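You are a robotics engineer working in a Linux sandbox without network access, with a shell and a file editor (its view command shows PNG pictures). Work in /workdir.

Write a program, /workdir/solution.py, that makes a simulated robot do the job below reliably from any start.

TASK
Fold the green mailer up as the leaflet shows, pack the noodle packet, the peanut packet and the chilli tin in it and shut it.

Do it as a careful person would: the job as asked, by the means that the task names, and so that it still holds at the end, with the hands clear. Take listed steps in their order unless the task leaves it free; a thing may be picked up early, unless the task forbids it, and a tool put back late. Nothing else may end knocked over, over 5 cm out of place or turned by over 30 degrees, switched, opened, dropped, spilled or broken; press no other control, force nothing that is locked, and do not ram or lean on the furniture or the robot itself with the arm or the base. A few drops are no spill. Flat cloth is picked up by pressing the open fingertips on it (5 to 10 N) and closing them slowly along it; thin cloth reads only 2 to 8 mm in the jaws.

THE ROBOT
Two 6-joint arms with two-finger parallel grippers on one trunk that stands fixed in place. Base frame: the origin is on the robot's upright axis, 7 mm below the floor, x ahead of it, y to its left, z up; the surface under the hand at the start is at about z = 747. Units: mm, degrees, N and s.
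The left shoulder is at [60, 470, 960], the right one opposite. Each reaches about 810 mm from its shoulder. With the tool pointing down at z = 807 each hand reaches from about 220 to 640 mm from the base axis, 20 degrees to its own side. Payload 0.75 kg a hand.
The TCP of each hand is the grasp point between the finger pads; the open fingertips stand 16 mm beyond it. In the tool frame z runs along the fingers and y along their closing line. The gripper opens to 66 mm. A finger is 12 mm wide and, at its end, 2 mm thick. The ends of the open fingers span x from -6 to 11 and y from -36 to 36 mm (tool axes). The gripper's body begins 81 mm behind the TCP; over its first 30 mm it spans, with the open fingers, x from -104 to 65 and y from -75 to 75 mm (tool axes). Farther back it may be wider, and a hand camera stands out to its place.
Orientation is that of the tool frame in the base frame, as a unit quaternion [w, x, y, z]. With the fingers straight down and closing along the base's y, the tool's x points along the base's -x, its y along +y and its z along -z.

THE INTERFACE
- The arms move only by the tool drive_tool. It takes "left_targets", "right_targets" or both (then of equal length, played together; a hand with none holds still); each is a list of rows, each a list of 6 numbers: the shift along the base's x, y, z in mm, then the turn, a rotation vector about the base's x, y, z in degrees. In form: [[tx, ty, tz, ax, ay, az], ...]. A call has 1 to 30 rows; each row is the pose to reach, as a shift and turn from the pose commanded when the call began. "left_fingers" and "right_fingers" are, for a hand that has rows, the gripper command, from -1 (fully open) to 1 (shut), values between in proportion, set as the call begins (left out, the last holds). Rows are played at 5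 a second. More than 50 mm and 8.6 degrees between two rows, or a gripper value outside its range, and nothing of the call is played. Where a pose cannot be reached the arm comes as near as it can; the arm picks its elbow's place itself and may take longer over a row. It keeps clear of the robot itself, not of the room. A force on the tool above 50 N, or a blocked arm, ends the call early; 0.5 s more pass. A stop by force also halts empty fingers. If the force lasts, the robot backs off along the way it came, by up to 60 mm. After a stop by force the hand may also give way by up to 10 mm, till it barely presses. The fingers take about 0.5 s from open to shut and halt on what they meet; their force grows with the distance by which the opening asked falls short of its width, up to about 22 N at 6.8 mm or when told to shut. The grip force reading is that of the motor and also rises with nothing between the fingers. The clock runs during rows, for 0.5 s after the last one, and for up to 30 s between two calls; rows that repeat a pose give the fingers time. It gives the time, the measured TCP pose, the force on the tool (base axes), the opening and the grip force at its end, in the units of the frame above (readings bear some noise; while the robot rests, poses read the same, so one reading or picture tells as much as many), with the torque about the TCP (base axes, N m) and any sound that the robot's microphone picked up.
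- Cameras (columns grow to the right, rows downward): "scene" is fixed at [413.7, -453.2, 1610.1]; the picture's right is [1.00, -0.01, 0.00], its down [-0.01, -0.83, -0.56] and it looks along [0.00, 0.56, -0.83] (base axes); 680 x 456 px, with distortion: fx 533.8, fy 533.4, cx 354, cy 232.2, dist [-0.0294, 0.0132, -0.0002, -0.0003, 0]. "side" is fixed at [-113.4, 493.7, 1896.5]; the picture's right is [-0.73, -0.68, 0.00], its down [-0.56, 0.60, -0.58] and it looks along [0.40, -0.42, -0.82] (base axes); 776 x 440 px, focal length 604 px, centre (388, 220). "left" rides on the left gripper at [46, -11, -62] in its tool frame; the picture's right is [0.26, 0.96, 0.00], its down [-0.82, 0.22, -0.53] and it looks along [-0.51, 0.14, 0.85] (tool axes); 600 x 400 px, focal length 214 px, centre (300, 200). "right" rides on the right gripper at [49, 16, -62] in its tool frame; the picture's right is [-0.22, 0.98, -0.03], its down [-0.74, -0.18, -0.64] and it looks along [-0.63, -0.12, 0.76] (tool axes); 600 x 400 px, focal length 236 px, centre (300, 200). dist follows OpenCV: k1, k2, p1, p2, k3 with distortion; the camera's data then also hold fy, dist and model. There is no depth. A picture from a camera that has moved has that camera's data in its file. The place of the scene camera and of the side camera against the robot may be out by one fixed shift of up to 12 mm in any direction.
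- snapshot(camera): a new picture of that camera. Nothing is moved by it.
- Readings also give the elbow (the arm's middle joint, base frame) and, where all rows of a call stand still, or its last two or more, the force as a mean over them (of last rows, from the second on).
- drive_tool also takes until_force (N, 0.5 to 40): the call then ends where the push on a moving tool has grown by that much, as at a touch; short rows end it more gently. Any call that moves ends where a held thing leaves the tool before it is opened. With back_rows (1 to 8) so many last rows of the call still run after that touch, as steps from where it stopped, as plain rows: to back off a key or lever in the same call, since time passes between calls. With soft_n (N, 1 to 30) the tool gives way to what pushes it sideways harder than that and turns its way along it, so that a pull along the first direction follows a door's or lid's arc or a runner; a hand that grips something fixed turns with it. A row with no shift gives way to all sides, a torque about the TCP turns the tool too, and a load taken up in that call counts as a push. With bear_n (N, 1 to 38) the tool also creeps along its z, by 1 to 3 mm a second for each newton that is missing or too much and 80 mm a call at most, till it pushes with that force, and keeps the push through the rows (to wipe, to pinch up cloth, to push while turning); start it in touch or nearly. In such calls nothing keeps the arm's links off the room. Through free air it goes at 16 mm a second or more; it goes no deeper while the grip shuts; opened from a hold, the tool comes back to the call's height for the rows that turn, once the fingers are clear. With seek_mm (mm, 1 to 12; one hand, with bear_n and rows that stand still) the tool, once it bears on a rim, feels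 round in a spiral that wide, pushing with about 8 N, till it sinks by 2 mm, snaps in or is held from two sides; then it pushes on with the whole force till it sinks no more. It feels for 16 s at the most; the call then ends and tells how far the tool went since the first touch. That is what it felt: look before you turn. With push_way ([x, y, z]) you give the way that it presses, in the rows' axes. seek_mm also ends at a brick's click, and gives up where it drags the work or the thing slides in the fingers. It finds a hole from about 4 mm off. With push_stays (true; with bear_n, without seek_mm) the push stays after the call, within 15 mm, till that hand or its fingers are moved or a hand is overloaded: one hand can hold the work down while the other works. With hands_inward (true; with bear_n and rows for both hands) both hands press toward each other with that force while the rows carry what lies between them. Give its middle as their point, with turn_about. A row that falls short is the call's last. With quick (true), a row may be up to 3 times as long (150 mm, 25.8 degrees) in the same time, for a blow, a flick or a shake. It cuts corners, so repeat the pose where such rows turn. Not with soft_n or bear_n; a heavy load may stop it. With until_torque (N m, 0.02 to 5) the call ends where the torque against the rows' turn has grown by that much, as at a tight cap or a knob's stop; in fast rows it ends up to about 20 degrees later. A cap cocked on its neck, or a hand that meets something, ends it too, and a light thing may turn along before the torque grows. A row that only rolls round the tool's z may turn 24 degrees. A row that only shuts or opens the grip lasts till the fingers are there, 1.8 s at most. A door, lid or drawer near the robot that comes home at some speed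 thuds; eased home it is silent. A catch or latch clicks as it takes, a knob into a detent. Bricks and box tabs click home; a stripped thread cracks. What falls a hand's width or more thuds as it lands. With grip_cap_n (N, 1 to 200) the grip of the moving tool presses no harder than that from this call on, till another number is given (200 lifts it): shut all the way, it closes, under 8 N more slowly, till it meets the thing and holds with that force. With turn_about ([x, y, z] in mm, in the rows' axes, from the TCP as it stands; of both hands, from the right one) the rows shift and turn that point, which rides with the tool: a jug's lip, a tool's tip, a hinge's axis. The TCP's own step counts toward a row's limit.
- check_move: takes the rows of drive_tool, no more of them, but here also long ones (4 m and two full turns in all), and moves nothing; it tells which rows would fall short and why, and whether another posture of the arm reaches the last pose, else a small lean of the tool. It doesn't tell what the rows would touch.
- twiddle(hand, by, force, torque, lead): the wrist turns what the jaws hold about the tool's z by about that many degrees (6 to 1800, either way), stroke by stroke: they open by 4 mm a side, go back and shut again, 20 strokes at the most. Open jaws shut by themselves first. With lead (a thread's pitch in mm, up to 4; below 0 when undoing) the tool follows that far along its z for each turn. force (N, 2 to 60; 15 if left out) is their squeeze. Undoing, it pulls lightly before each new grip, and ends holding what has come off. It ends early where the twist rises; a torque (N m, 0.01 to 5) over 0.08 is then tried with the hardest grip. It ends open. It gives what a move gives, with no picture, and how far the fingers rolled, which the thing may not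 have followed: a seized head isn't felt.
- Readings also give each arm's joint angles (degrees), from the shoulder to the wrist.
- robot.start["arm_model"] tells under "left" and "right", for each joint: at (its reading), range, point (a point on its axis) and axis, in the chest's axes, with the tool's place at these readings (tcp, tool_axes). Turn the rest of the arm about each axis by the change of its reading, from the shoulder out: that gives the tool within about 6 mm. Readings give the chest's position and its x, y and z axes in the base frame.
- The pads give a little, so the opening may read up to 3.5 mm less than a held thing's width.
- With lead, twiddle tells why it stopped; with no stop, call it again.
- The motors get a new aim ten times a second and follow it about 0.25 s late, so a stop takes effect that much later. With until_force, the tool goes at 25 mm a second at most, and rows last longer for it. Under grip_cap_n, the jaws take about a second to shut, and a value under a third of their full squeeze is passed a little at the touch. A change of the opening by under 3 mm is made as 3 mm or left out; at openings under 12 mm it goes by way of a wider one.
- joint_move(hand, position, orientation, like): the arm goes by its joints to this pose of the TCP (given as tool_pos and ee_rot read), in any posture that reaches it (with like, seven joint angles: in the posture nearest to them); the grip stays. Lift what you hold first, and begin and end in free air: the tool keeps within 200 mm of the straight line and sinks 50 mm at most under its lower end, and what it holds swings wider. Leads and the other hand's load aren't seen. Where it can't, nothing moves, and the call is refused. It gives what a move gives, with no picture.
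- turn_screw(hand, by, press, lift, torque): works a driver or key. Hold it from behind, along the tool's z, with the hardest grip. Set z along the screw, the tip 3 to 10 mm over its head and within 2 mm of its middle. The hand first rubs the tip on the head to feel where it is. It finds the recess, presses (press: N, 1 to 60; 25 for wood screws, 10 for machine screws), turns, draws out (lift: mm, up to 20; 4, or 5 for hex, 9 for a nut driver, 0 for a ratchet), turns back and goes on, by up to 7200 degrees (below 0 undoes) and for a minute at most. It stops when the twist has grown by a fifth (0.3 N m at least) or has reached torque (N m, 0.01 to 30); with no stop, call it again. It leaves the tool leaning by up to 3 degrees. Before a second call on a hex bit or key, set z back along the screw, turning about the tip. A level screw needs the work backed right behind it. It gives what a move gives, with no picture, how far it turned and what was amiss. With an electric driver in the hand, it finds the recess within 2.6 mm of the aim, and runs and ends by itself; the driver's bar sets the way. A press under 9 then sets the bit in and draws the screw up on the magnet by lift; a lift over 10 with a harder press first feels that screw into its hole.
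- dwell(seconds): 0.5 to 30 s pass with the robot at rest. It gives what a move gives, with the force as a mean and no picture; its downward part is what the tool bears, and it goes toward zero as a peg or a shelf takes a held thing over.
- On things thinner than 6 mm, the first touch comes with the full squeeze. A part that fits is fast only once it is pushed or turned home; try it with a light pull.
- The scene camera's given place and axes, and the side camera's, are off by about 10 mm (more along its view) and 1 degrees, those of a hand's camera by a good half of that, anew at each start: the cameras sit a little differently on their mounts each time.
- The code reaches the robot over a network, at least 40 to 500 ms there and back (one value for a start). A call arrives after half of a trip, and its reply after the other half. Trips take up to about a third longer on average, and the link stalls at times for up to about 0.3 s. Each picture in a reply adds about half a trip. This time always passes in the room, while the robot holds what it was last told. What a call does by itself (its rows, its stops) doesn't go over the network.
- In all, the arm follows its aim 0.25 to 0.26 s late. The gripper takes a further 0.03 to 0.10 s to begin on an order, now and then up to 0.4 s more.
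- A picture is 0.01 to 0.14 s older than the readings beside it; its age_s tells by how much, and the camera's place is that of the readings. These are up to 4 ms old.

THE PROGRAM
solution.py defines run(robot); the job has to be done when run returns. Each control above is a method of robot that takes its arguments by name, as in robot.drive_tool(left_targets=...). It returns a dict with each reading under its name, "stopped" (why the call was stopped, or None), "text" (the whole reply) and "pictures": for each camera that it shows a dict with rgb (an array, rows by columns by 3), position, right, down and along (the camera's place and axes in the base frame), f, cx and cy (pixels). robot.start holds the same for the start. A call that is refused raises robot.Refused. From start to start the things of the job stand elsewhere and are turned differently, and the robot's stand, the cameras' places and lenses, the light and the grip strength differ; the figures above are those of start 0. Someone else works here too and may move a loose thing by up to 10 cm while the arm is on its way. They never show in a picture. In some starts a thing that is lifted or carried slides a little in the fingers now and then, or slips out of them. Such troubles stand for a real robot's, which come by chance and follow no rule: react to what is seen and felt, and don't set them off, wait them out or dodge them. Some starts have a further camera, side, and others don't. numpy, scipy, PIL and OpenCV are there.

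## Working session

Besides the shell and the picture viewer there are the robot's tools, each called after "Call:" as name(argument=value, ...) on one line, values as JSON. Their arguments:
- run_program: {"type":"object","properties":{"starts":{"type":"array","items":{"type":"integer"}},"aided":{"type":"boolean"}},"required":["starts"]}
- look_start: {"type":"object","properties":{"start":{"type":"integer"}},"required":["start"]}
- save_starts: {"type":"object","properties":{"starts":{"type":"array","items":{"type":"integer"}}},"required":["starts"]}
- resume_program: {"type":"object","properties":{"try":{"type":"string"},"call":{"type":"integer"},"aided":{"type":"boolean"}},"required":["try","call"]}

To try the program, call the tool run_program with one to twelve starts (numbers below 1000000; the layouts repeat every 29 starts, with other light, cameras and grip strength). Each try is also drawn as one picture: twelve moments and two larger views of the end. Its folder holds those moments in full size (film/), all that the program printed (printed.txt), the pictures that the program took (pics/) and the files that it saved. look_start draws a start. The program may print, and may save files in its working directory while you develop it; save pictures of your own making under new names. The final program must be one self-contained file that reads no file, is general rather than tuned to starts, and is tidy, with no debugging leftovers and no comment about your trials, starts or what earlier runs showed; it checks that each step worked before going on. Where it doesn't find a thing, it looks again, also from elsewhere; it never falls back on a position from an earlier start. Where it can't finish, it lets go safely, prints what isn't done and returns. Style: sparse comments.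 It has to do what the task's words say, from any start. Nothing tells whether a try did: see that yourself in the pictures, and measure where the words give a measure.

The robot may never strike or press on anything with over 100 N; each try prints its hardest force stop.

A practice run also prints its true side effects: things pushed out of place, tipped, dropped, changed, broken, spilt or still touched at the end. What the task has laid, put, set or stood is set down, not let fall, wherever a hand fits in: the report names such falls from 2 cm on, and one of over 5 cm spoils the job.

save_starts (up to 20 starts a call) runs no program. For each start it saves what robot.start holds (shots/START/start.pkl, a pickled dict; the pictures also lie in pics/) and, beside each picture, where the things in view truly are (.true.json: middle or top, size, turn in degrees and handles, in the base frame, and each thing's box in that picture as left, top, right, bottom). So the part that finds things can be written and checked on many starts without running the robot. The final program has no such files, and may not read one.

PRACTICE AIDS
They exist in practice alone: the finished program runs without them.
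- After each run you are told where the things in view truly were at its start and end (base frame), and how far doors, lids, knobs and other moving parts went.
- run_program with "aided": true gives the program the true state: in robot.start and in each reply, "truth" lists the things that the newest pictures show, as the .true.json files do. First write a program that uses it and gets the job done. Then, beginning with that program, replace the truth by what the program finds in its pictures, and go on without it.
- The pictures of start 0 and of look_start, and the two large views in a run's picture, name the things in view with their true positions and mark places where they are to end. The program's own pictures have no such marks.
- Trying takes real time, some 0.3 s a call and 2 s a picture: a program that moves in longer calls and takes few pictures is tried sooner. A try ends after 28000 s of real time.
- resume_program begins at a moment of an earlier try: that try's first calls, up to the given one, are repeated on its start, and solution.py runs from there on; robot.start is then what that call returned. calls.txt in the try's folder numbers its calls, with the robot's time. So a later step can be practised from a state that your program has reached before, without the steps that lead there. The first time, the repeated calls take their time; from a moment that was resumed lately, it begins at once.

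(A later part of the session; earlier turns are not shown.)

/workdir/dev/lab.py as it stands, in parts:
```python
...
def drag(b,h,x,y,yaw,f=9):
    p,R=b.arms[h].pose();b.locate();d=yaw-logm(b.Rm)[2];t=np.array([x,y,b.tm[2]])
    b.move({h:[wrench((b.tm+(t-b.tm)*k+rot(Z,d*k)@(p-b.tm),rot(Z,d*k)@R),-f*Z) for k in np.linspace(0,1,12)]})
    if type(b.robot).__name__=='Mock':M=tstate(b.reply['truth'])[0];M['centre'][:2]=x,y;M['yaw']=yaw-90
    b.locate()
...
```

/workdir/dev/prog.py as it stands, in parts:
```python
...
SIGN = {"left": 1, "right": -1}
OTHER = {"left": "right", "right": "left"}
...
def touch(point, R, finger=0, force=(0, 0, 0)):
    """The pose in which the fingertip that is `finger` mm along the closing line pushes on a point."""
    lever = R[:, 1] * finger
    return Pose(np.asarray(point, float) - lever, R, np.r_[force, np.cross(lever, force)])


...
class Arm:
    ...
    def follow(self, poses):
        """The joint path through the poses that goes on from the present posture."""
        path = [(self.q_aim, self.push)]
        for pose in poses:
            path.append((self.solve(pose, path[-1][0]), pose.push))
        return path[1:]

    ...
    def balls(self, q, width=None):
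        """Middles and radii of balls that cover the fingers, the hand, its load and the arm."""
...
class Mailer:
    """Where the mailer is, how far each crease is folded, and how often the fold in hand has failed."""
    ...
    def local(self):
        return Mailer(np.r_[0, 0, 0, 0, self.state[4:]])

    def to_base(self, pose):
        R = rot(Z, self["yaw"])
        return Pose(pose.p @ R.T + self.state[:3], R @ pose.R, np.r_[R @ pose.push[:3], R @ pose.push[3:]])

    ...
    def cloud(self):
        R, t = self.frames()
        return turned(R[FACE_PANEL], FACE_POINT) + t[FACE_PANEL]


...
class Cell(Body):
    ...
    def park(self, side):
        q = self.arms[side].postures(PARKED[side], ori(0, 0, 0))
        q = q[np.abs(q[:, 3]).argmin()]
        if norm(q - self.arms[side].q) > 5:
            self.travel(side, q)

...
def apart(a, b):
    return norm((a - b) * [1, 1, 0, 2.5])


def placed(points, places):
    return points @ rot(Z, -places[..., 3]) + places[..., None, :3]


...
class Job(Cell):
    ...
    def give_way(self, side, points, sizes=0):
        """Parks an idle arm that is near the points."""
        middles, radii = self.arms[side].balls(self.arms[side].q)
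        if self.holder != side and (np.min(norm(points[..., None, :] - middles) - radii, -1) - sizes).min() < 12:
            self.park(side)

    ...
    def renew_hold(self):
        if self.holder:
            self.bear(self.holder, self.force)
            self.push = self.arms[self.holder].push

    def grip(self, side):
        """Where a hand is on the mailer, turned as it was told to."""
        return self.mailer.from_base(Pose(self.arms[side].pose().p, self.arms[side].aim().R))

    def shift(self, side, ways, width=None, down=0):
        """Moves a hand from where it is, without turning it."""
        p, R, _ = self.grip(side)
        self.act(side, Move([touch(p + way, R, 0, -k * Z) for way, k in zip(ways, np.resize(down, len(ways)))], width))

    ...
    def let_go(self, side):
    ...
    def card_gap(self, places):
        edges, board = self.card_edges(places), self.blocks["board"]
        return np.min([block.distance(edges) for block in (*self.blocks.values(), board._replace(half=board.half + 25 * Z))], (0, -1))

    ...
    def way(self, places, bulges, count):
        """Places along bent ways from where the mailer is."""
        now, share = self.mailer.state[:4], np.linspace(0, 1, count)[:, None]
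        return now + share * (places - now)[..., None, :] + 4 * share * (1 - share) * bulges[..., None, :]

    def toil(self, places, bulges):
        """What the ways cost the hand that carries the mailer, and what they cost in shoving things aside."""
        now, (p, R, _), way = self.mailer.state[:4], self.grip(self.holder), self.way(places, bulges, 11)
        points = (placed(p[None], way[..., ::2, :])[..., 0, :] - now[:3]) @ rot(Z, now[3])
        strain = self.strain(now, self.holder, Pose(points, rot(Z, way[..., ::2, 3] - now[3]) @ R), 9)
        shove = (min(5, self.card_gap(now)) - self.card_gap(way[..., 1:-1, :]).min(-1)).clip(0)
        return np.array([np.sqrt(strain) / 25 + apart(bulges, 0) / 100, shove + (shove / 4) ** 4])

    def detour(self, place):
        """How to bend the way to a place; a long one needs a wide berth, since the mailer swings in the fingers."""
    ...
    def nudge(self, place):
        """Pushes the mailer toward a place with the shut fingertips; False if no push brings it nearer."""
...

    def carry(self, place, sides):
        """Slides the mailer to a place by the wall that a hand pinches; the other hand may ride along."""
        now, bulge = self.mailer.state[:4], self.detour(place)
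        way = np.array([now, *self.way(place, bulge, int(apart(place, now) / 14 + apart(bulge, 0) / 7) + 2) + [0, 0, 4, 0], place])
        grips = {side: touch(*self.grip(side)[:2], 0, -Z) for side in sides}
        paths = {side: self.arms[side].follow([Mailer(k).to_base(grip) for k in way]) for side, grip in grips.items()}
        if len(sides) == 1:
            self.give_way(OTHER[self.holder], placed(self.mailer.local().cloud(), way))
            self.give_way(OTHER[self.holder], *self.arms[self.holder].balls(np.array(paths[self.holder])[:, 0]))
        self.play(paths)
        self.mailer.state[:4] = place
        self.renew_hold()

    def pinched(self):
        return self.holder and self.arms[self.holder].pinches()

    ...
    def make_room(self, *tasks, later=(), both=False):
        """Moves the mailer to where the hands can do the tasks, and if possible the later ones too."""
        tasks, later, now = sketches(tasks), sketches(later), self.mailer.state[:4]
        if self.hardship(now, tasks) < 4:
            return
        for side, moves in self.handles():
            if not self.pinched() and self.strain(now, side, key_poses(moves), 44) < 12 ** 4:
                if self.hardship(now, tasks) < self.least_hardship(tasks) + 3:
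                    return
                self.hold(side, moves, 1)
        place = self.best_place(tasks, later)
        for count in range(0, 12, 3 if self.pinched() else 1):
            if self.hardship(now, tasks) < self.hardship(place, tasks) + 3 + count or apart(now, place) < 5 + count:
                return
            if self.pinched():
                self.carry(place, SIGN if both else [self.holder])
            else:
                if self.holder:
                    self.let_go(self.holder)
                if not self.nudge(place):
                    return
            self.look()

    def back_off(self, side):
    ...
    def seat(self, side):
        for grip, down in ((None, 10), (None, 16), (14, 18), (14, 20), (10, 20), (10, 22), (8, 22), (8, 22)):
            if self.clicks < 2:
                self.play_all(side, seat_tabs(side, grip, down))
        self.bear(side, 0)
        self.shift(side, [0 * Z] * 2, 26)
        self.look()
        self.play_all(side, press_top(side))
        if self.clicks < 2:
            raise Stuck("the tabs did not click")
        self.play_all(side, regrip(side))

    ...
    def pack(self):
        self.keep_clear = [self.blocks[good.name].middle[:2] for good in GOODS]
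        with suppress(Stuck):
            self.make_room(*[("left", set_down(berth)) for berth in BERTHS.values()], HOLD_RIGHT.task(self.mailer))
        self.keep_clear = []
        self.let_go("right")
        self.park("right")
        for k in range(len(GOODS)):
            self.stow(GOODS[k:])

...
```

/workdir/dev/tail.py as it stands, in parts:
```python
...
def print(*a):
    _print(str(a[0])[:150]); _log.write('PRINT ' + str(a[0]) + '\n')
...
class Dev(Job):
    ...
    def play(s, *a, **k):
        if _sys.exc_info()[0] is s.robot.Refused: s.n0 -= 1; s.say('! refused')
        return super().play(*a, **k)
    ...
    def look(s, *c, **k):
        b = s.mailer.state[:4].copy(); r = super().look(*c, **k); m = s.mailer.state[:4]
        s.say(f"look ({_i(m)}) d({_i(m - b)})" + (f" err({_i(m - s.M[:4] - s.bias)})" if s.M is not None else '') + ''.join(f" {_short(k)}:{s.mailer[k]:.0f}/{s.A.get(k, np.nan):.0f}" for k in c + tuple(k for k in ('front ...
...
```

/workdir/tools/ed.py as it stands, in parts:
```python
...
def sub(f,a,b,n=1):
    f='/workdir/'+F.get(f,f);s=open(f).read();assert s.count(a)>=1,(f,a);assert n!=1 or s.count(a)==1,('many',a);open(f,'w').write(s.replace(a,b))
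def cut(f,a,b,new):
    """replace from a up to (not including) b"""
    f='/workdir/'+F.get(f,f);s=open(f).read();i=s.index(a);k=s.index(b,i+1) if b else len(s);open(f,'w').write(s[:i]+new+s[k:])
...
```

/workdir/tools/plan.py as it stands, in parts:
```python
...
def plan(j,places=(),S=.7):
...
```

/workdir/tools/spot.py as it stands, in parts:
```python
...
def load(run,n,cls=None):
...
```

```bash
cd /workdir; cat src/4_moves.py
```

```text
# ---------------------------------------------------------------- hand movements, in the mailer's frame

# Poses, the jaws' opening and force limit, the longest step, the openings between which the card is rightly held,
# and how far the hand may end from its aim.
Move = namedtuple("Move", "poses width cap step least most slack", defaults=(None, None, 30, -9, 99, 25))


def crease_moment(angle, rest=0):
    """What a wall resists with; near flat, its ears bear on the side panels too."""
    return 5.07 * np.clip(angle - rest, 0, 0.38 * angle + 9) + 19 * max(0, angle - 140)


def press_down(u, v, R, width):
    return [Move([touch((u, v, 5.5 + up), R) for up in (25, 12, 3, 3, 0)], width)]


def press_rim():
    return [Move([touch((28, 88.5 + up, 69 + up), ori(-90, 72, 0)) for up in (40, 15, 4, 0, 0)], 0)]


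def pinch_wall(side):
    s = SIGN[side]
    R = rot(V, -44) @ ori(-90 * s, 0, 90 * s)
    return [Move([touch((-35, 100 * s, 105), R), touch((-35, 90 * s, 85), R), touch((2, 90 * s, 45), R)], 30),
            Move([touch((2, 90 * s, 45), R)] * 4, 0)]


def pinch_lid(side, angle, wing):
    def jaws(v, inward):
        R = rot(V, 90 - angle)
        return touch(HALF_U * U + R @ [-inward, SIGN[side] * v, 105], R @ ori(-90 * SIGN[side], 72, 0))
    return [Move([jaws(v, k * sin(wing)) for v, k in ((165, 30), (165, 30), (110, 30), (70, 0))], 44 + 40 * sin(wing)),
            Move([jaws(70, 0)] * 5, 0, 12, least=0.8)]


def pinch_wing(angle):
    def jaws(d, angle=angle + 3):
        return touch((187, -82 - d * cos(angle), d * sin(angle)), ori(90, 54, -90))
    return [Move([jaws(85), jaws(85), jaws(45), jaws(26, 36)], 22, step=12), Move([jaws(26, 36)] * 5, 0, least=0.8)]


def release(side, grip):
    out = grip.p - 62 * grip.R[:, 2]
    return Move([touch(p, grip.R) for p in (grip.p, grip.p, out + 8 * Z, out + 25 * Z + 30 * SIGN[side] * V)], 28)


def free_edge(name, u, v, roll):
    """Poses with the outer fingertip against the cut edge of a panel, by the panel's angle."""
    _, pivot, way, _ = PANELS[name]

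    def edge(angle, inward=0, down=0, out=2, up=0, tilt=7):
        point = pivot + rot(np.cross(way, Z), angle) @ ((u, v, 0) - pivot) + out * way + up * Z
        return touch(point, ori(atan2(-way[1], -way[0]), tilt, roll), 33 * np.sign(roll), -inward * way - down * Z)
    return edge


def prise(edge, force, lift, width, least):
    """Sets a fingertip on the table, closes it softly against the edge and lifts that by friction."""
    loosen = [Move([edge(0, 3, down) for down in (3, 2, 1, 1, 3, 6, 13, 22, 22, 22, 22, 22, 13, 5, 3, 2, 1)]
                   + [edge(angle, 3) for angle in (0, 1, 2, 3, 3)], 22, 2),
              Move([edge(3, out=4)] * 3 + [edge(0, 0, down, 4) for down in (0, 1, 3)], 66)]
    return [
        Move([edge(0, out=4, up=up) for up in (40, 15, 8, 2.5)] + [edge(0, 0, down, 4) for down in (1, 3)], 66),
        *(loosen if force < 6 else []),
        Move([edge(0, 3, down) for down in (3, 2, 1, 1, 3, 6, 6)], 22, 2, least=30),
        Move([edge(0, force, down) for down in (4, 3, 2, 1)] + [edge(a, force) for a in (0, 1, 2, 4)] + lift,
             width, force - 1, least=least)]


def fork(angle, r, v, rest=None, force=(0, 0, 0), up=0):
    """The lower finger lies under the lid or the back wall, r from the wall's crease."""
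    wall = rot(-V, angle)
    point = HALF_U * U + wall @ [r, v, up - np.interp(angle, (0, 8, 85, 150), (0.3, 8, 4, 7))]
    R = ori(*(np.interp(angle, (10, 85, 115, 135, 155), k)
              for k in ((82, 95, 97, 98, 99), (60, 68, 68, 62, 48), (-90, -15, 12, 17, 20))))
    if rest is not None:
        force = wall[:, 2] * crease_moment(angle, rest) / r
    return touch(point, R, -33, force)


def prise_wing(force):
    edge = free_edge("right wing", 183, -136.1, -90)
    lift = [edge(a, np.interp(a, (15, 33), (force, force - 3)), up=min(0.6 * a, 12)) for a in (*range(6, 34, 3), 33, 33, 33)]
    return prise(edge, force, lift, 33, 0) + [Move([edge(28, up=6), edge(20, out=12, up=10), edge(20, out=12, up=50)], 66)]


def fork_lid(now, top):
    """Swings lid and back wall up; while they lie flat, the way under them leads through the prised-up wing."""
    def on_arc(angle, rest):
        return fork(angle, *(np.interp(angle, (0, 90, 135), k) for k in ((90, 80, 57), (-76, -68, -54))), rest)

    if now < 8:
        entry = [Move([fork(0, 100, -175, up=25), fork(0, 100, -150, up=10)], 66, step=12),
                 Move([fork(0, 97, -120, up=7), fork(0, 90, -76, up=5)], step=5)]
    else:
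        entry = [Move([fork(now - 4, 86, -170, up=max(0, 20 - now)), fork(now - 4, 86, -73, up=max(0, 15 - now))], 66, step=20)]
    rest = 0.6 * (top - 16)
    return entry + [
        Move([on_arc(a, now) for a in [*np.arange(now + 6, top - 14, 6.5), *np.repeat((top - 12, top - 5, top), (3, 3, 14))]]),
        Move([on_arc(a, rest) for a in np.linspace(top - 8, rest - 5, 9)] + [fork(rest - 5, 82, -170)])]


def raise_front(now, force, top=152, v=64):
    """Works near the holding hand, about which the blank would turn, and leans away from it."""
    edge = free_edge("front", -119.4, v, 90)

    def rim(angle):
        R = ori(0, np.interp(angle, (36, 60, 78), (17.4, 19, 16)), 90)
        depth = np.interp(angle, (36, 50, 60, 70), (0, 1, 6, 13))
        return touch(rot(V, angle) @ [-WALL, v, -1.6] - HALF_U * U + depth * R[:, 2], R, 31, 5 * U)

    def face(angle, share=1.0, up=0, r=45):
        wall, far = rot(V, angle), np.interp(angle, (75, 140), (0, 1))
        return touch(wall @ [-r, v, -2] - HALF_U * U + up * Z, rot(U, 13 * far) @ ori(0, 16 + 8 * far, 90), 17,
                     wall[:, 2] * share * crease_moment(angle) / r)

    lift = [edge(a, force, tilt=7 + 0.4 * max(0, a - 10)) for a in (6, 8, 10, 12, 15, 18, 21, 24, 28, 32, 36)]
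    if now < 20:
        now, entry = 66, prise(edge, force, lift, 22, 26) + [Move([rim(a) for a in np.linspace(40, 64, 6)], most=48.5, slack=7.5)]
    else:
        entry = [Move([face(now - 16, 0, up, np.interp(now, (20, 70), (72, 45))) for up in (50, 50, 0)], 34)]
    return entry + [
        Move([face(a) for a in [*np.arange(now + 8, top - 3, 6.5)] + [top] * 24], 34),
        Move([face(a, a / 80 - 1) for a in np.linspace(top - 6, 80, 9)] + [face(76, 0), face(76, 0, 50)])]


def fold_ear(side, end, wall, now, top=124):
    """Sweeps an ear inward; `end` is 1 at the back wall and -1 at the front wall."""
    s = SIGN[side]

    def ear(angle):
        inward, lean = 38 * sin(angle) - 5 * cos(angle), min(wall, 77) + np.interp(angle, (20, 110), (0, 6))
        azimuth, roll = (np.interp(angle, (30, 100), k) for k in (((92, 68), (-8, 0)) if end > 0 else ((94, 90), (8, 12))))
        return touch((end * (HALF_U + 14 * cos(lean) - inward * sin(lean)), s * (90 + 38 * cos(angle) + 5 * sin(angle)),
                      max(9, 14 * sin(lean) + inward * cos(lean))), ori(-s * azimuth, 47, s * roll))

    def beside(pose):
        return touch((pose.p[0], 165 * s, pose.p[2] + 10), pose.R)

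    now = min(now, -24 if end > 0 else -30)
    first = ear(now - 15)
    behind = touch(first.p + 14 * end * U, first.R)
    near = beside(behind) if end > 0 else touch(behind.p + 70 * Z, first.R)
    return [Move([near, behind, first], 0, step=22),
            Move([ear(a) for a in [*np.arange(now, top, 10)] + [top] * 12]),
            Move([ear(a) for a in range(top - 15, 40, -15)] + [beside(ear(45))])]


def nip_ear(side, end, wall, _):
    """Pinches an ear flat against its wall, so that it comes to rest square, and sets that wall upright."""
    def jaws(v, inward, angle=np.clip(wall, 72, 88)):
        R = rot(V, (90 - angle) * end)
        return touch(end * HALF_U * U + R @ [-end * inward, SIGN[side] * v, 45], R @ ori(-90 * SIGN[side], 72, 0))
    return [Move([jaws(150, 6), jaws(74, 6)], 40, step=15),
            Move([jaws(74, k) for k in (5, 4, 3, 2, 2, 2, 2, 2)] + [jaws(74, 2, 90)] * 4, 0, 14, least=2.5),
            Move([jaws(74, 5, 86), jaws(74, 9, 84), jaws(150, 9, 84)], 48)]


def pinch_ear(back):
    """Pinches the end of the right back ear and pulls it down, which draws its wall almost upright."""
    def jaws(z):
        return touch((9, -90, z), side_hand("right", -2, 28))

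    high = jaws(5 + np.clip((85 - back) / 1.1, 0, 10))
    return [Move([jaws(85), jaws(25), high], 36), Move([high] * 6 + [jaws(5)] * 2, 0, least=0.8)]


def side_hand(side, tilt, lean):
    return rot(V, -lean) @ ori(-90 * SIGN[side], tilt, 90 * SIGN[side])


def tip_up(side, grip):
    """Poses in which a hand that pinches its side of the mailer tips the other side off the table."""
    edge = SIGN[side] * HALF_V * V
    return [touch(edge + R @ (grip.p - edge), R @ grip.R, 0, -14 * Z) for R in rot(-SIGN[side] * U, np.linspace(0, 21, 7))]


def inner_wall(outer, bend, r, out):
    """(v, z) of a point outside the inner wall, which is bent by `bend` against the outer one."""
    return sum(length * np.array([cos(a), sin(a)]) for length, a in (
        (HALF_V, 0), (WALL, outer), (6.9, outer + bend / 2), (r, outer + bend), (out, outer + bend - 90)))


def roll_over(side, bends, lean, r=42, down=0):
    """One finger backs the outer wall while the other leads the inner wall round."""
    poses = []
    for bend in bends + bends[-1:] * 2:
        v, z = inner_wall(90, bend, r, 1.6)
        width, tilt = min(66, np.hypot(94.9 - v, z + r - WALL)), min(52, atan2(z + r - WALL, 94.9 - v))
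        poses.append(touch((0, SIGN[side] * v, z), side_hand(side, tilt, lean), -SIGN[side] * width / 2, -down * Z))
    return Move(poses, width, step=12)


def behind_side(side, width, *stages):
    return Move([touch(np.r_[0, inner_wall(outer, bend, r, 2.5) * [SIGN[side], 1]], side_hand(side, tilt, 15),
                       -SIGN[side] * width / 2) for outer, bend, r, tilt in stages], width, step=15)


def under_side(side):
    return [behind_side(side, 0, (35, 0, 125, 35), (14, 0, 90, 48)), behind_side(side, 0, (18, 0, 48, 50))]


def raise_side(side):
    return [behind_side(side, 30, (28, 8, 42, 50), (55, 14, 42, 52)),
            behind_side(side, 66, (65, 16, 42, 52), (80, 20, 42, 52), (90, 25, 42, 52)), roll_over(side, [45, 65, 80], 15)]


def raise_bent_side(side):
    last = roll_over(side, [65, 80], 15)
    p, R, _ = last.poses[0]
    return [Move([touch(p + (0, SIGN[side] * v, z), R) for v, z in ((85, 30), (85, 30), (60, 0))], 66, step=15), last]


def astride(side, down=0, tilt=-2, z=27):
    return touch((-3, 90.5 * SIGN[side], z), side_hand(side, tilt, 24), 0, -down * Z)


def finish_roll(side):
    return [roll_over(side, [100], 20), roll_over(side, [115], 26),
            *[roll_over(side, [bend], 27, 41, 2) for bend in (135, 150, 163)]]


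def squeeze_side(side):
    """Pinches the rolled wall with a rocking motion that lifts its foot over the floor."""
    return [Move([astride(side, 0, -7, 20)] * 2, 23), Move([astride(side, 0, tilt, 20) for tilt in (-7, -7, -7, -5, -3, 0, 0, 0)], 0)]


def seat_tabs(side, grip=None, down=10):
    """Rocks the pinching fingers out and in again, so that the inner one draws the tabs down."""
    return [Move([astride(side, down, tilt, 20) for tilt in tilts], 0, cap)
            for tilts, cap in (((0, 0, 0, 4, 8, 8), grip), ((8, 8, 4, 0, -4, -7, -7, -7), None))]


def press_top(side):
    over = astride(side, z=86)
    return [Move([astride(side)] * 3 + [over], 26), Move([over] * 3, 0),
            Move([astride(side, z=70)] + [astride(side, down, z=66) for down in (0, 4, 8, 12, 16, 16, 16, 8, 0)] + [over], step=8),
            Move([over] * 3, 26)]


def regrip(side):
    return [Move([astride(side)] * 3, 26, step=15), Move([astride(side)] * 4, 0)]


def poised(grasp):
    """Where a hand waits before a grasp, with the thing in its camera's sight."""
    return grasp.p + turned(grasp.R, [22, 0, -80])


def pick_up(grasp, width):
    first, near, above = (touch(p, grasp.R) for p in (poised(grasp), grasp.p + 22 * Z, grasp.p + 75 * Z))
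    return [Move([first, near], width + 14), Move([grasp], step=6),
            Move([grasp] * 8, 0, 5, least=width - 14), Move([above], step=15, least=width - 14)]


def set_down(place, width=44):
    above = touch(np.r_[place.p[:2] - 25 * place.R[:2, 2], 118], place.R)
    return [Move([above], least=20), Move([above, place], step=10, least=20), Move([place] * 3, width + 10), Move([above], step=20)]


def flatten_wing():
    """Bends the prised-up wing back, out of the way of the side wall."""
    def jaws(angle, d=25):
        return touch((HALF_U + 6 - d * sin(angle), -82 - d * cos(angle), 129), ori(90 - angle, 75, 0))
    return [Move([jaws(5, 95), jaws(5, 95), jaws(5)], 60, step=20), Move([jaws(5)] * 4, 0, least=0.8),
            Move([jaws(a) for a in (-20, -32, -32, -32, -8)]), Move([jaws(-8), jaws(-8), jaws(-8, 95)], 44)]


def nip_wing(side, lid):
    """Sweeps a wing inward, which draws the lid forward a little, and pinches it flat against the lid."""
    s = SIGN[side]

    def jaws(v, inward, z=129, azimuth=0, force=(0, 0, 0)):
        return touch((HALF_U + 2.2 - inward, s * v, z), ori(-s * (90 + azimuth), 75, 0), 0, force)

    def wing(angle, share=1):
        inward = 39 * sin(angle) - 5 * cos(angle) + np.interp(angle, (0, 30, 60, 100), (0, 15, 13, 2)) + 50 * sin(lid)
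        force = share * crease_moment(max(angle, 0)) / 70 * np.array([-cos(angle), -s * sin(angle), 0])
        return jaws(82 + 39 * cos(angle) + 5 * sin(angle), inward, 114, np.interp(angle, (0, 50), (12, 0)), force)

    return [Move([jaws(165, -25, 122, 12)] * 2 + [wing(a) for a in (-25, *range(-10, 121, 10), 125, 125, 125)], 0, step=15),
            Move([wing(100, 0.3), wing(70, 0), jaws(130, 34), jaws(130, 10)], step=15),
            Move([jaws(130, 10)] * 2 + [jaws(55, 10)], 40, step=12),
            Move([jaws(55, k) for k in (8, 6, 4, 2, 2, 2, 2, 2, 2, 2)], 0),
            Move([jaws(55, 6), jaws(55, 12), jaws(140, 12)], 44)]


def on_tuck(lid, tuck, point):
    """A point given from the tuck's crease (outward, left, toward its end), and the tuck's axes."""
    R = rot(-V, lid + tuck)
    return [HALF_U, 0, WALL] + rot(-V, lid) @ Z * LID + R @ point, R


def fold_tuck(lid, now, top=116):
    """Pinches the tuck from the side, sets the lid upright by it and bends it forward."""
    def jaws(angle, v=-52, d=40, lid=None):
        point, R = on_tuck(min(4, angle / 10) - 1 if lid is None else lid, angle, [0, v, d])
        return touch(point, R @ ori(90, 72, -180))

    rest, upright = 0.61 * (top - 15), [*np.arange(lid, -8 - 0.55 * lid, -6), -10] if lid > 8 else []
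    return [Move([jaws(now, -130, 45, lid), jaws(now, lid=lid)], 40),
            Move([jaws(now, lid=k) for k in (lid, lid, lid, lid, *upright)], 0, least=0.8),
            Move([jaws(a) for a in [*np.arange(now, top, 7)] + [top] * 4 + [*np.arange(top - 7, rest, -7)]]),
            Move([jaws(rest), jaws(rest), jaws(rest, -150, 60)], 30)]


def shut_lid(lid, tuck):
    """The front finger holds the tuck bent in while the rear one swings the lid down."""
    def front(lid, angle, gap=0, width=58):
        return touch(on_tuck(lid, angle, [1.6 + gap, 0, 40])[0], rot(V, 16) @ ori(90, 18, 0), width / 2)

    def rear(lid, tilt=None, down=0):
        R = rot(-V, lid - 28 if tilt is None else tilt) @ ori(90, np.interp(lid, (12, 50), (18, 0)), 0)
        return touch([HALF_U, 0, WALL] + rot(-V, lid) @ [1.6, 0, 75], R, -21, -down * Z)

    return [Move([front(lid, tuck, 35), front(lid, tuck, 15)], 58, slack=9),
            Move([front(*k) for k in ((lid, tuck), (5 + lid / 2, 76), (10, 92), (12, 105), (12, 114))], step=10, slack=13),
            Move([front(12, 115, width=42)] * 3, 42),
            Move([rear(a) for a in (20, 30, 40, 50, 58, 68)], step=10),
            Move([rear(70, 25), rear(76, 10), rear(84, 0)], step=8),
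            Move([rear(90, 0, down) for down in (0, 4, 8, 12, 12, 12)], step=6),
            Move([touch(rear(90, 0).p + up * Z, rear(90, 0).R) for up in (10, 90)])]


def press_lid():
    def above(up, down=0):
        return touch((-25, 0, WALL + CARD / 2 + up), ori(90, 0, 0), 0, -down * Z)
    return [Move([above(90)] * 3 + [above(10)], 0, step=10), Move([above(0, down) for down in (0, 4, 8, 12, 12)], step=6)]


class Hold(namedtuple("Hold", "side moves force")):
    """The hand that holds the mailer, the moves that take it there, and how hard it presses down."""

    def task(self, mailer):
        return self.side, self.moves(mailer)


HOLD_BASE = Hold("left", lambda m: press_down(-19, 70, ori(-77, 50, 0), 60), 27)
HOLD_WING = Hold("left", lambda m: press_down(160, 105, ori(-55, 56, 0), 36), 27)
HOLD_WING_ROOT = Hold("left", lambda m: press_down(124, 100, ori(-62, 56, 0), 60), 27)
HOLD_FLAT_EAR = Hold("left", lambda m: press_down(81, 104, ori(-62, 54, 0), 60), 27)
HOLD_ASIDE = Hold("left", lambda m: press_down(-20, 146, ori(-86, 40, 0), 62), 27)
HOLD_OUTER = Hold("left", lambda m: press_down(18, 114, ori(-86, 40, 0), 40), 27)
HOLD_EAR = Hold("right", lambda m: pinch_ear(m.rise()), 22)
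HOLD_LEFT = Hold("left", lambda m: pinch_wall("left"), 17)
HOLD_RIGHT = Hold("right", lambda m: pinch_wall("right"), 17)
HOLD_RIM = Hold("left", lambda m: press_rim(), 12)

# The tin and the peanuts go side by side on the floor, and the noodles across both.
GOODS = [TIN, PEANUTS, NOODLES]
BERTHS = {TIN.name: touch((5, -38, 15), rot(U, -14) @ ori(0, 24, 180)), PEANUTS.name: touch((6, 27, 12), ori(0, 24, 180)),
          NOODLES.name: touch((4, -4, 33), rot(V, -16) @ ori(-90, 16, 0))}


class Fold(namedtuple("Fold", "name side moves hold expected enough spares effects", defaults=((), ()))):
    """A crease, the hand and moves that fold it, the other hand's hold, and the angles it should and must keep.

    It may have spare holds, and leave other creases at known angles.
    """

    def tasks(self, mailer):
        return [(self.side, self.moves(mailer)), self.hold.task(mailer)]


def prising_force(mailer):
    return (5, 8, 8)[mailer.misses % 3]


# The nearer the hold lies to the line of the prising push, the less the blank turns away from it.
PRISE = Fold("right wing", "right", lambda m: prise_wing(prising_force(m)), HOLD_WING, 28, 15,
             spares=(HOLD_WING_ROOT, HOLD_FLAT_EAR, HOLD_BASE))
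WALLS = [Fold("back", "right", lambda m: fork_lid(m["back"], 90), HOLD_BASE, 44, 34),
         Fold("back", "right", lambda m: fork_lid(m["back"], 155), HOLD_ASIDE, 80, 70),
         Fold("front", "right", lambda m: raise_front(m["front"], prising_force(m)), HOLD_OUTER, 88, 79,
              effects=[("left front ear", -24), ("right front ear", -24)])]
EARS = [Fold(f"{side} {wall} ear", side, lambda m, f=moves, s=side, w=wall, e=end: f(s, e, m[w], m[f"{s} {w} ear"]), hold, *angles)
        for side, hold in (("right", HOLD_OUTER), ("left", HOLD_EAR))
        for moves, *angles in ((fold_ear, 66, 45), (nip_ear, 90, 78)) for wall, end in (("back", 1), ("front", -1))]
FLAT_WING = Fold("right wing", "right", lambda m: flatten_wing(), HOLD_LEFT, -8, 6)
FLAPS = [Fold("left wing", "left", lambda m: nip_wing("left", m["lid"]), HOLD_RIGHT, 90, 65),
         Fold("tuck", "right", lambda m: fold_tuck(m["lid"], m["tuck"]), HOLD_LEFT, 59, 40, effects=[("lid", 0)]),
         Fold("right wing", "right", lambda m: nip_wing("right", m["lid"]), HOLD_LEFT, 90, 65)]
```

```bash
cd /workdir; python3 tools/log.py 170_start153 40 520 0 | cut -c1-170 | head -120; cat tools/log.py | head -70
```

```text
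170_start153 #115 Rwing:3/5 | #134 Rwing:31/31 | #167 back:43/43 | #204 back:79/81 | #233 PRINT folding the front: the right hand was held off its way | #239 front:-0/0 |
"""tools/log.py RUN [from] [to] [level]: level 0 = headings, prints and crease looks; 1 = + lines with truth news; 2 = all"""
import sys,glob,re
a=sys.argv[1:]+[None]*3
for d in sorted(glob.glob(f'/workdir/runs/{a[0]}' + ('' if '_' in a[0] else '_*'))):
    lo,hi,lv=int(a[1] or 0),int(a[2] or 9999),int(a[3] or 0);n=0;out=[]
    for l in open(d+'/log.txt'):
        m=re.match(r'#(\d+) \d+s +(.*)',l)
        if m:n=int(m[1]);l=m[2]
        l=l.strip()
        if not lo<=n<=hi:continue
        e=re.search(r'err\((.*?)\)',l);bad=e and max(abs(float(x)) for x in e[1].split(','))>2
        if lv==0:
            if l.startswith('look'):
                k=re.findall(r'\S+:\S+/\S+',l)
                if k or bad:out.append(f"#{n} "+' '.join(k+[e[0]]*bool(bad)))
            elif l.startswith(('PRINT','!','RES')) or not m and not l.startswith(('scene','side','left','right')):out.append(f'#{n} '+l[:130])
        elif lv==2 or '=' in l or bad or l[0].isupper() or l[0]=='!' or ':' in l or not m:
            out.append(f'{n} '+re.sub(r' (d|err)\(-?[01],-?[01],-?[01],-?[01]\)','',l)[:170])
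    print(d.split('/')[-1],(' | ' if lv==0 else '\n').join(out))
```

```bash
cd /workdir; python3 tools/log.py 170_start153 204 520 0; grep -n "PLACE\|STEP\|board\|PRINT" runs/170_start153/log.txt | cut -c1-160 | head -60; cat tools/plan.py | head -40
```

```text
170_start153 #204 back:79/81 | #233 PRINT folding the front: the right hand was held off its way | #239 front:-0/0 | #274 front:93/92 | #281 front:95/92 | #290 front:94/91 back:75/79 | #292 PRINT folding the right back ear: the left arm has no free way | #296 Rbe:-8/-8 front:94/91 | #302 front:97/91 | #307 front:101/91 | #317 Rbe:77/69 front:95/91 | #327 Rfe:71/69 | #340 front:83/86 | #347 front:82/86 | #358 Rbe:101/93 front:89/86 | #367 front:83/86 | #374 front:82/86 | #388 Rfe:90/93 front:83/86 | #398 front:82/86 back:83/87 | #406 front:82/86 back:84/87 | #414 Lbe:65/69 front:83/86 | #419 front:82/86 | #426 Lfe:66/66 | #449 Lbe:89/93 front:90/88 | #455 front:92/87 | #460 front:90/87 | #467 Lfe:89/93 | #472 front:92/88 | #480 Louter:24/17 front:92/88 | #494 ! click, click  Linner=101 Ltop=80
1:PRINT no side camera
2:#0 0s STEP 0 finding the things M=435,-279,747,-8,0 noodle=402,5,764,-175,0 peanut=404,108,763,-27,0 chilli=361,186,763,-172,0 small =375,113,750,5,0
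30:#45 80s STEP 1 raising the back wall
32:#45 80s PLACE (407,-263,746,19)
69:#93 186s PLACE (394,-264,746,8)
88:#115 235s PLACE (392,-265,746,7)
89:#115 235s PLACE (399,-265,746,12)
106:#134 272s PLACE (387,-263,746,4)
127:#167 340s PLACE (413,-272,746,12)
135:#176 359s PLACE (387,-266,746,4)
151:#204 424s STEP 2 raising the front wall
153:#204 424s PLACE (464,-216,746,52)
161:#213 445s PLACE (457,-257,746,13)
178:PRINT folding the front: the right hand was held off its way
183:#239 508s PLACE (453,-173,746,62)
209:#274 599s STEP 3 folding the ears in
211:#274 599s PLACE (409,-268,746,17)
220:#286 619s PLACE (409,-264,746,19)
225:PRINT folding the right back ear: the left arm has no free way
229:#296 648s PLACE (410,-265,746,18)
244:#317 691s PLACE (434,-246,746,39)
252:#327 716s PLACE (402,-266,746,13)
260:#337 736s PLACE (402,-267,746,13)
277:#358 780s PLACE (422,-262,746,25)
285:#367 799s PLACE (406,-266,746,15)
308:#398 869s PLACE (401,-265,746,13)
320:#414 909s PLACE (398,-262,746,8)
331:#426 940s PLACE (437,-246,746,45)
348:#449 993s PLACE (602,-86,746,15)
361:#467 1041s STEP 4 locking the left side
362:#467 1041s PLACE (530,-1,746,3)
363:#467 1041s PLACE (530,-2,746,3)
402:#507 1131s STEP 5 locking the right side
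404:#507 1131s PLACE (540,-11,746,-25)
424:#537 1186s PLACE (536,-26,746,-22)
461:#574 1267s STEP 6 packing the goods
462:#574 1267s PLACE (542,38,746,-1)
535:#651 1412s STEP 7 folding the lid's flaps
545:#662 1428s PLACE (540,49,746,13)
566:#686 1481s PLACE (559,22,746,-19)
586:#714 1553s STEP 8 shutting the lid
587:#714 1553s PLACE (405,-138,746,0)
619:PRINT marks 0:0 1:45 2:204 3:274 4:467 5:507 6:574 7:651 8:714 9:750 sim 1673 real 2413
"""top view of a job's state"""
import sys;sys.path[:0]=['/workdir/tools']
from spot import *
def plan(j,places=(),S=.7):
    im=np.full((int(700*S),int(1000*S),3),255,np.uint8);P=lambda p:np.round(np.stack([(500-p[...,1])*S,(850-p[...,0])*S],-1)).astype(np.int32)
    for k,b in j.blocks.items():
        c=np.array(list(product((-1,1),repeat=3)))*b.half@b.R.T+b.middle
        if k=='leaflet':c=c[c[:,2]<900]
        cv2.polylines(im,[cv2.convexHull(P(c))],True,(0,100,200),1)
    cv2.polylines(im,[P(np.c_[j.table[1],j.table[0]])],False,(150,150,150))
    for i,pl in enumerate([j.mailer.state[:4],*places]):
        R,t=Mailer(np.r_[pl,j.mailer.state[4:]]).frames()
        for k,p in enumerate(PANELS.values()):cv2.polylines(im,[P(p.outline@R[k].T+t[k])],True,[(0,150,0),(200,0,0),(200,0,200),(0,0,200)][i%4],1)
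    return im
```

```bash
cd /workdir; grep -n "small" runs/170_start153/log.txt | cut -c1-200 | head -20; python3 tools/log.py 170_start153 444 484 2 | cut -c1-200
```

```text
2:#0 0s STEP 0 finding the things M=435,-279,747,-8,0 noodle=402,5,764,-175,0 peanut=404,108,763,-27,0 chilli=361,186,763,-172,0 small =375,113,750,5,0
469:#584 1295s   go1 l(-254,63,195) e(0,0,-1) L(-1,1,2) w66 small =341,193,750,18,0
494:#601 1326s   l(-233,222,10) e(-1,0,4) L(4,-2,-12) w50 noodle=392,91,764,-164,0 peanut=374,192,763,-15,0 small =345,191,750,17,0
170_start153 444 l(47,76,49) e(-5,2,3) L(-4,-21,-8) w40 Lbe=122
445 l(55,74,47) e(1,0,2) L(-4,-18,-4) w5 Lbe=172
446 l(52,149,45) e(0,-1,-1) L(3,10,5) w48 Lbe=93
447 go1 l(16,228,222) e(-1,-1,-0) L(-1,-4,-2) w48
449 look (437,-247,746,45) Lbe:89/93 front:90/88
449 CREASE left front ear
449 PLACE (602,-86,746,15)
452 r(9,-100,5) e(-1,-1,-3) L(-5,-1,-11) w2 M=585,-105,747,24,0 Rfe=94 Rbe=94 noodle=391,94,764,-162,0 peanut=370,194,763,-14,0 chilli=311,261,763,-159,0
453 r(9,-101,5) e(0,0,-0) L(-1,0,-20) w2 F35
455 look (595,-104,746,24) d(-7,-18,0,9) err(2,-1,0,1) front:92/87
457 r(7,-86,5) e(0,0,-2) L(-5,-1,-12) w2 M=592,-87,747,16,0
458 r(7,-86,5) e(0,0,-0) L(-4,-1,-19) w2 F36
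460 look (602,-85,746,15) front:90/87
461 go1 l(-52,149,48) e(0,-1,3) L(-1,2,1) w48
462 l(-47,76,49) e(5,2,4) L(2,-4,0) w40 Lfe=118
463 l(-58,73,46) e(-4,-1,1) L(4,-7,-3) w5 front=88 Lfe=172
464 l(-51,150,46) e(1,0,0) L(0,0,0) w48 Lfe=93
465 go1 l(57,174,227) e(0,-1,0) L(-5,6,1) w48
467 look (602,-85,746,15) Lfe:89/93
467 STEP 4 locking the left side
467 PLACE (530,-1,746,3)
467 PLACE (530,-2,746,3)
469 r(7,-87,5) e(0,-1,-1) L(-3,-2,-15) w2 M=525,-1,747,0,0 Rbe=92
470 r(7,-87,5) e(0,0,0) L(-1,-1,-22) w2 F34
472 look (535,2,746,-0) d(5,4,0,-3) front:92/88
474 go2 l(-1,254,110) e(-1,-1,-0) L(0,0,1) w48
475 l(0,249,38) e(0,0,1) L(-1,0,1) w0
476 r(7,-92,6) e(0,0,0) L(-2,-2,-13) w2 M=525,-4,773,0,16 Rfe=91 Router=16 napkin=619,265,764,0,0
477 l(0,205,36) e(0,-1,2) L(0,1,2) w0
478 r(7,-90,5) e(0,1,-0) L(-2,-2,-11) w2 M=525,0,747,0,0 Linner=7 Louter=17 Ltop=8 Router=4
479 r(7,-90,5) e(0,0,0) L(-1,-1,-21) w2 F34
480 look (535,1,746,0) Louter:24/17 front:92/88
481 l(5,163,83) e(2,4,-1) L(-2,0,4) w30 Louter=54
482 l(10,101,86) e(3,4,2) L(-1,0,1) w66 Louter=90 Ltop=10
483 l(14,74,59) e(7,5,6) L(-2,0,-3) w66 Linner=13 Ltop=54
484 l(14,75,48) e(7,5,5) L(2,-3,-3) w63 Ltop=78
```

```bash
cd /workdir; cat tools/spot.py; cat > /tmp/a.py <<'E'
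import sys;sys.path[:0]=['/workdir/tools']
from plan import *
j=load('170_start153',449)
print(j.mailer.state[:4].round(), j.blocks['board'], j.holder)
place=np.array([602,-86,746,15.])
for k in range(3):
    b=j.detour(place); way=j.way(place,b,11); print(b.round(), j.card_gap(way).round(), j.toil(place,b), j.toil(place,np.zeros(4)))
im=plan(j,list(way[2::3])+[place],0.9)
cv2.imwrite('/workdir/view/a.png',im)
E
python3 /tmp/a.py
```

```text
"""load(RUN, n) -> Dev-like Job at that spot (offline)"""
import sys,glob,pickle;sys.path[:0]=['/workdir/dev']
import prog
from prog import *
np.set_printoptions(precision=1,suppress=True,linewidth=200)
class Mock:
    class Refused(Exception):pass
    def __init__(s,st):s.start=st
def _unpack(t):
    k, v = t
    return Block(*v) if k == 'Block' else Pose(*v) if k == 'Pose' else Mailer(v) if k == 'Mailer' else {a: _unpack(b) for a, b in v.items()} if k == 'dict' else v
def load(run,n,cls=None):
    d=glob.glob(f'/workdir/runs/{run}'+('' if '_' in run else '_*'))[0]
    st,marks=pickle.load(open(d+'/marks.pkl','rb'));sp=None
    with open(d+'/spots.pkl','rb') as f:
        while f.peek(1):
            x=pickle.load(f)
            if x[0]<=n:sp=x
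    s=(cls or Job)(Mock(st));d=sp[1]
    s.__dict__.update({k: _unpack(v) for k, v in d[0].items()})
    for h, a in s.arms.items(): a.__dict__.update({k: _unpack(v) for k, v in d[1][h].items()})
    for k, c in s.cameras.items():
        c.fix[:] = d[2][k]['fix'][1]; c.__dict__.update({a: _unpack(b) for a, b in d[2][k].items() if a != 'fix'})
    for v in s.first.values(): v.place()
    return s
def mark(run,k,cls=None):
    d=glob.glob(f'/workdir/runs/{run}'+('' if '_' in run else '_*'))[0]
    st,marks=pickle.load(open(d+'/marks.pkl','rb'))
    s=(cls or Job)(Mock(st));d=marks[k][1]
    s.__dict__.update({k: _unpack(v) for k, v in d[0].items()})
    for h, a in s.arms.items(): a.__dict__.update({k: _unpack(v) for k, v in d[1][h].items()})
    for k, c in s.cameras.items():
        c.fix[:] = d[2][k]['fix'][1]; c.__dict__.update({a: _unpack(b) for a, b in d[2][k].items() if a != 'fix'})
    for v in s.first.values(): v.place()
    return s
[ 437. -247.  746.   45.] Block(middle=array([383. , 109. , 743.9]), R=array([[ 0.1,  1. ,  0. ],
       [-1. ,  0.1,  0. ],
       [ 0. ,  0. ,  1. ]]), half=array([140. ,  70. ,   8.5])) right
[ 70. -93.   0. -10.] [24. 28. 33. 36. 44. 38. 34. 40. 41. 44. 43.] [1.2 0. ] [   0.  7168.4]
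[  53. -100.    0.  -15.] [24. 28. 34. 39. 45. 37. 34. 41. 50. 50. 43.] [1.2 0. ] [   0.  7168.4]
[ 62. -96.   0. -13.] [24. 28. 33. 37. 44. 37. 34. 41. 50. 50. 43.] [1.2 0. ] [   0.  7168.4]
```

View /workdir/view/a.png

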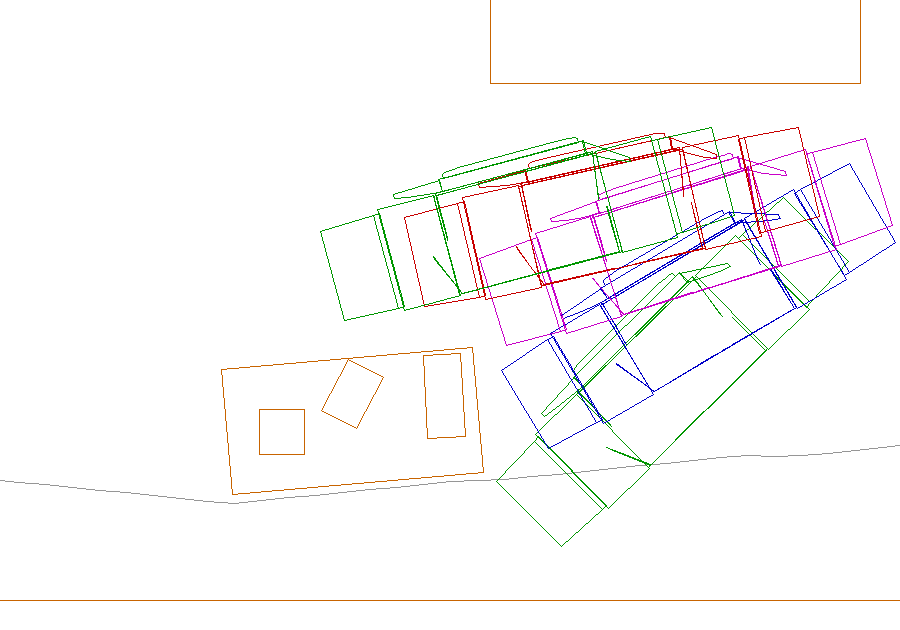

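```bash
cd /workdir; cat tools/ed.py; grep -n "RESUME\|TRY" -A3 dev/tail.py 2>/dev/null | head -70; ls dev src; cat tools/build.py
```

```text
F=dict(A='src/1_arms.py',O='src/2_model.py',S='src/3_sight.py',M='src/4_moves.py',C='src/5_cell.py',J='src/6_job.py',T='dev/tail.py')
def sub(f,a,b,n=1):
    f='/workdir/'+F.get(f,f);s=open(f).read();assert s.count(a)>=1,(f,a);assert n!=1 or s.count(a)==1,('many',a);open(f,'w').write(s.replace(a,b))
def cut(f,a,b,new):
    """replace from a up to (not including) b"""
    f='/workdir/'+F.get(f,f);s=open(f).read();i=s.index(a);k=s.index(b,i+1) if b else len(s);open(f,'w').write(s[:i]+new+s[k:])
A,O,S,M,C,J,T='AOSMCJT'
100:    t0 = _time.time(); marks = {}; first = 0; resume = globals().get('RESUME')
101-    if resume:
102-        best = 1e9
103-        for d in _glob.glob(f'/workdir/runs/{resume[0]}{"" if "_" in resume[0] else "_*"}'):
--
111:        marks[first] = spot; _log.write(f'#{spot[0]} 0s RESUMED {folder[14:]} off {best:.1f}\n')
112-    if not resume and globals().get('NOSIDE') and round(robot.start['left_tool_pos'][0] * 10) % 2:
113-        robot.start['pictures'].pop('side', None); print('no side camera')
114-    job = Dev(robot)
--
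123:            job.say(f'STEP {i} {name}'); globals().get('TRY', lambda j: step())(job)
124:            if 'TRY' in globals(): break
125-        marks[i + 1] = job.n(), job.dump(); _pickle.dump((robot.start, marks), open('marks.pkl', 'wb'))
126-    except Stuck as e: print(f'STUCK step {i}: {e}')
127-    except Exception: _log.write(_tb.format_exc()); _print(_tb.format_exc()[-500:])
128:    if 'LAST' not in globals() and 'TRY' not in globals():
129-        try: job.clear_hands()
130-        except Exception: _log.write(_tb.format_exc())
131-    print(f"marks {' '.join(f'{k}:{v[0]}' for k, v in marks.items())} sim {job.t:.0f} real {_time.time() - t0:.0f}")
dev:
__pycache__
exp.py
fold.py
geo.py
kin.py
lab.py
lib0.py
motion.py
prog.py
shut_ok.py
steps.py
t.py
tail.py
vis.py

src:
1_arms.py
2_model.py
3_sight.py
4_moves.py
5_cell.py
6_job.py
import glob,sys
parts=[open(f).read().rstrip('\n') for f in sorted(glob.glob('/workdir/src/[0-9]*.py'))]
code='\n\n\n'.join(parts)+'\n'
open('/workdir/dev/prog.py','w').write(code)
if len(sys.argv)>1:
    tail='' if sys.argv[1]=='final' else '\n\n'+'\n'.join(sys.argv[2:])+'\n'+open('/workdir/dev/tail.py').read()
    open('/workdir/solution.py','w').write(code+tail)
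```

```bash
cd /workdir; sed -n 98,126p dev/tail.py; python3 - <<'E'
import sys;sys.path[:0]=['/workdir/tools']
from ed import *
cut(J,'    def carry(self, place, sides):','    def pinched(self):','''    def drag(self, way, sides):
        """Slides the mailer along by the wall that a hand pinches; the other hand may ride along."""
        way = np.array([way[0], *way + [0, 0, 4, 0], way[-1]])
        grips = {side: touch(*self.grip(side)[:2], 0, -Z) for side in sides}
        paths = {side: self.arms[side].follow([Mailer(k).to_base(grip) for k in way]) for side, grip in grips.items()}
        if len(sides) == 1:
            self.give_way(OTHER[self.holder], placed(self.mailer.local().cloud(), way))
            self.give_way(OTHER[self.holder], *self.arms[self.holder].balls(np.array(paths[self.holder])[:, 0]))
        self.play(paths)
        self.mailer.state[:4] = way[-1]
        self.renew_hold()
        self.look()

    def carry(self, place, sides):
        """Takes the mailer to a place; since it swings in the fingers, it passes other things in stages."""
        now, bulge = self.mailer.state[:4], self.detour(place)
        way = self.way(place, bulge, int(apart(place, now) / 14 + apart(bulge, 0) / 7) + 2)
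        stops = np.linspace(0, len(way) - 1, 2 + len(way) // 10 * (self.card_gap(way).min() < 60), dtype=int)
        for a, b in zip(stops, stops[1:]):
            self.drag(way[a:b + 1] + np.linspace(now - way[a], 0, b + 1 - a), sides)

''')
sub(J,'''                self.carry(place, SIGN if both else [self.holder])
            else:
                if self.holder:
                    self.let_go(self.holder)
                if not self.nudge(place):
                    return
            self.look()
''','''                self.carry(place, SIGN if both else [self.holder])
                continue
            if self.holder:
                self.let_go(self.holder)
            if not self.nudge(place):
                return
            self.look()
''')
sub(J,'''        self.let_go("right")
        self.park("right")
''','''        if self.holder:
            self.let_go(self.holder)
        self.park("right")
''')
sub(J,'''        self.shift(side, [0 * Z] * 2, 26)
        self.look()
''','''        self.shift(side, [0 * Z] * 2, 26)
        with suppress(Stuck):
            self.look()
''')
E
cat > dev/t.py <<'E'
def TRY(j):
    j.carry(np.array([602,-86,746,15.]),['right'])
    j.carry(np.array([530,-1,746,3.]),['right'])
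E
python3 tools/build.py dev "RESUME=('170_start153',3)" "$(cat dev/t.py)"
```

```text
        for v in s.first.values(): v.place()
def run(robot):
    t0 = _time.time(); marks = {}; first = 0; resume = globals().get('RESUME')
    if resume:
        best = 1e9
        for d in _glob.glob(f'/workdir/runs/{resume[0]}{"" if "_" in resume[0] else "_*"}'):
            with open(d + '/spots.pkl', 'rb') as f:
                while f.peek(1):
                    k = _pickle.load(f)
                    e = sum(norm(k[1][1][h]['q'][1] - np.array(robot.start[h + '_joint angles'])[JOINTS]) + abs(k[1][1][h]['width'][1] - robot.start[h + '_width']) / 5 for h in SIGN) + abs(k[1][0]['t'][1] - robot.start['time_s']) / 10
                    if e <= best: best, folder, spot = e, d, k
        start, marks = _pickle.load(open(folder + '/marks.pkl', 'rb'))
        now, robot.start, first = robot.start, start, resume[1]
        marks[first] = spot; _log.write(f'#{spot[0]} 0s RESUMED {folder[14:]} off {best:.1f}\n')
    if not resume and globals().get('NOSIDE') and round(robot.start['left_tool_pos'][0] * 10) % 2:
        robot.start['pictures'].pop('side', None); print('no side camera')
    job = Dev(robot)
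    if resume:
        job.load(marks[first][1]); job.n0 = marks[first][0] - job.n()
        if not isinstance(job.table, tuple): job.table = (np.array([-900, 900]), np.full(2, job.table[:, 0].min() - 5))
        if 'push' not in job.__dict__ and job.holder: job.push = job.arms[job.holder].push
        marks = {k: v for k, v in marks.items() if k <= first}
    try:
        for i, (name, step) in list(enumerate(job.steps()))[first:globals().get('LAST', 99) + 1]:
            marks[i] = job.n(), job.dump(); _pickle.dump((robot.start, marks), open('marks.pkl', 'wb'))
            job.say(f'STEP {i} {name}'); globals().get('TRY', lambda j: step())(job)
            if 'TRY' in globals(): break
        marks[i + 1] = job.n(), job.dump(); _pickle.dump((robot.start, marks), open('marks.pkl', 'wb'))
    except Stuck as e: print(f'STUCK step {i}: {e}')
```

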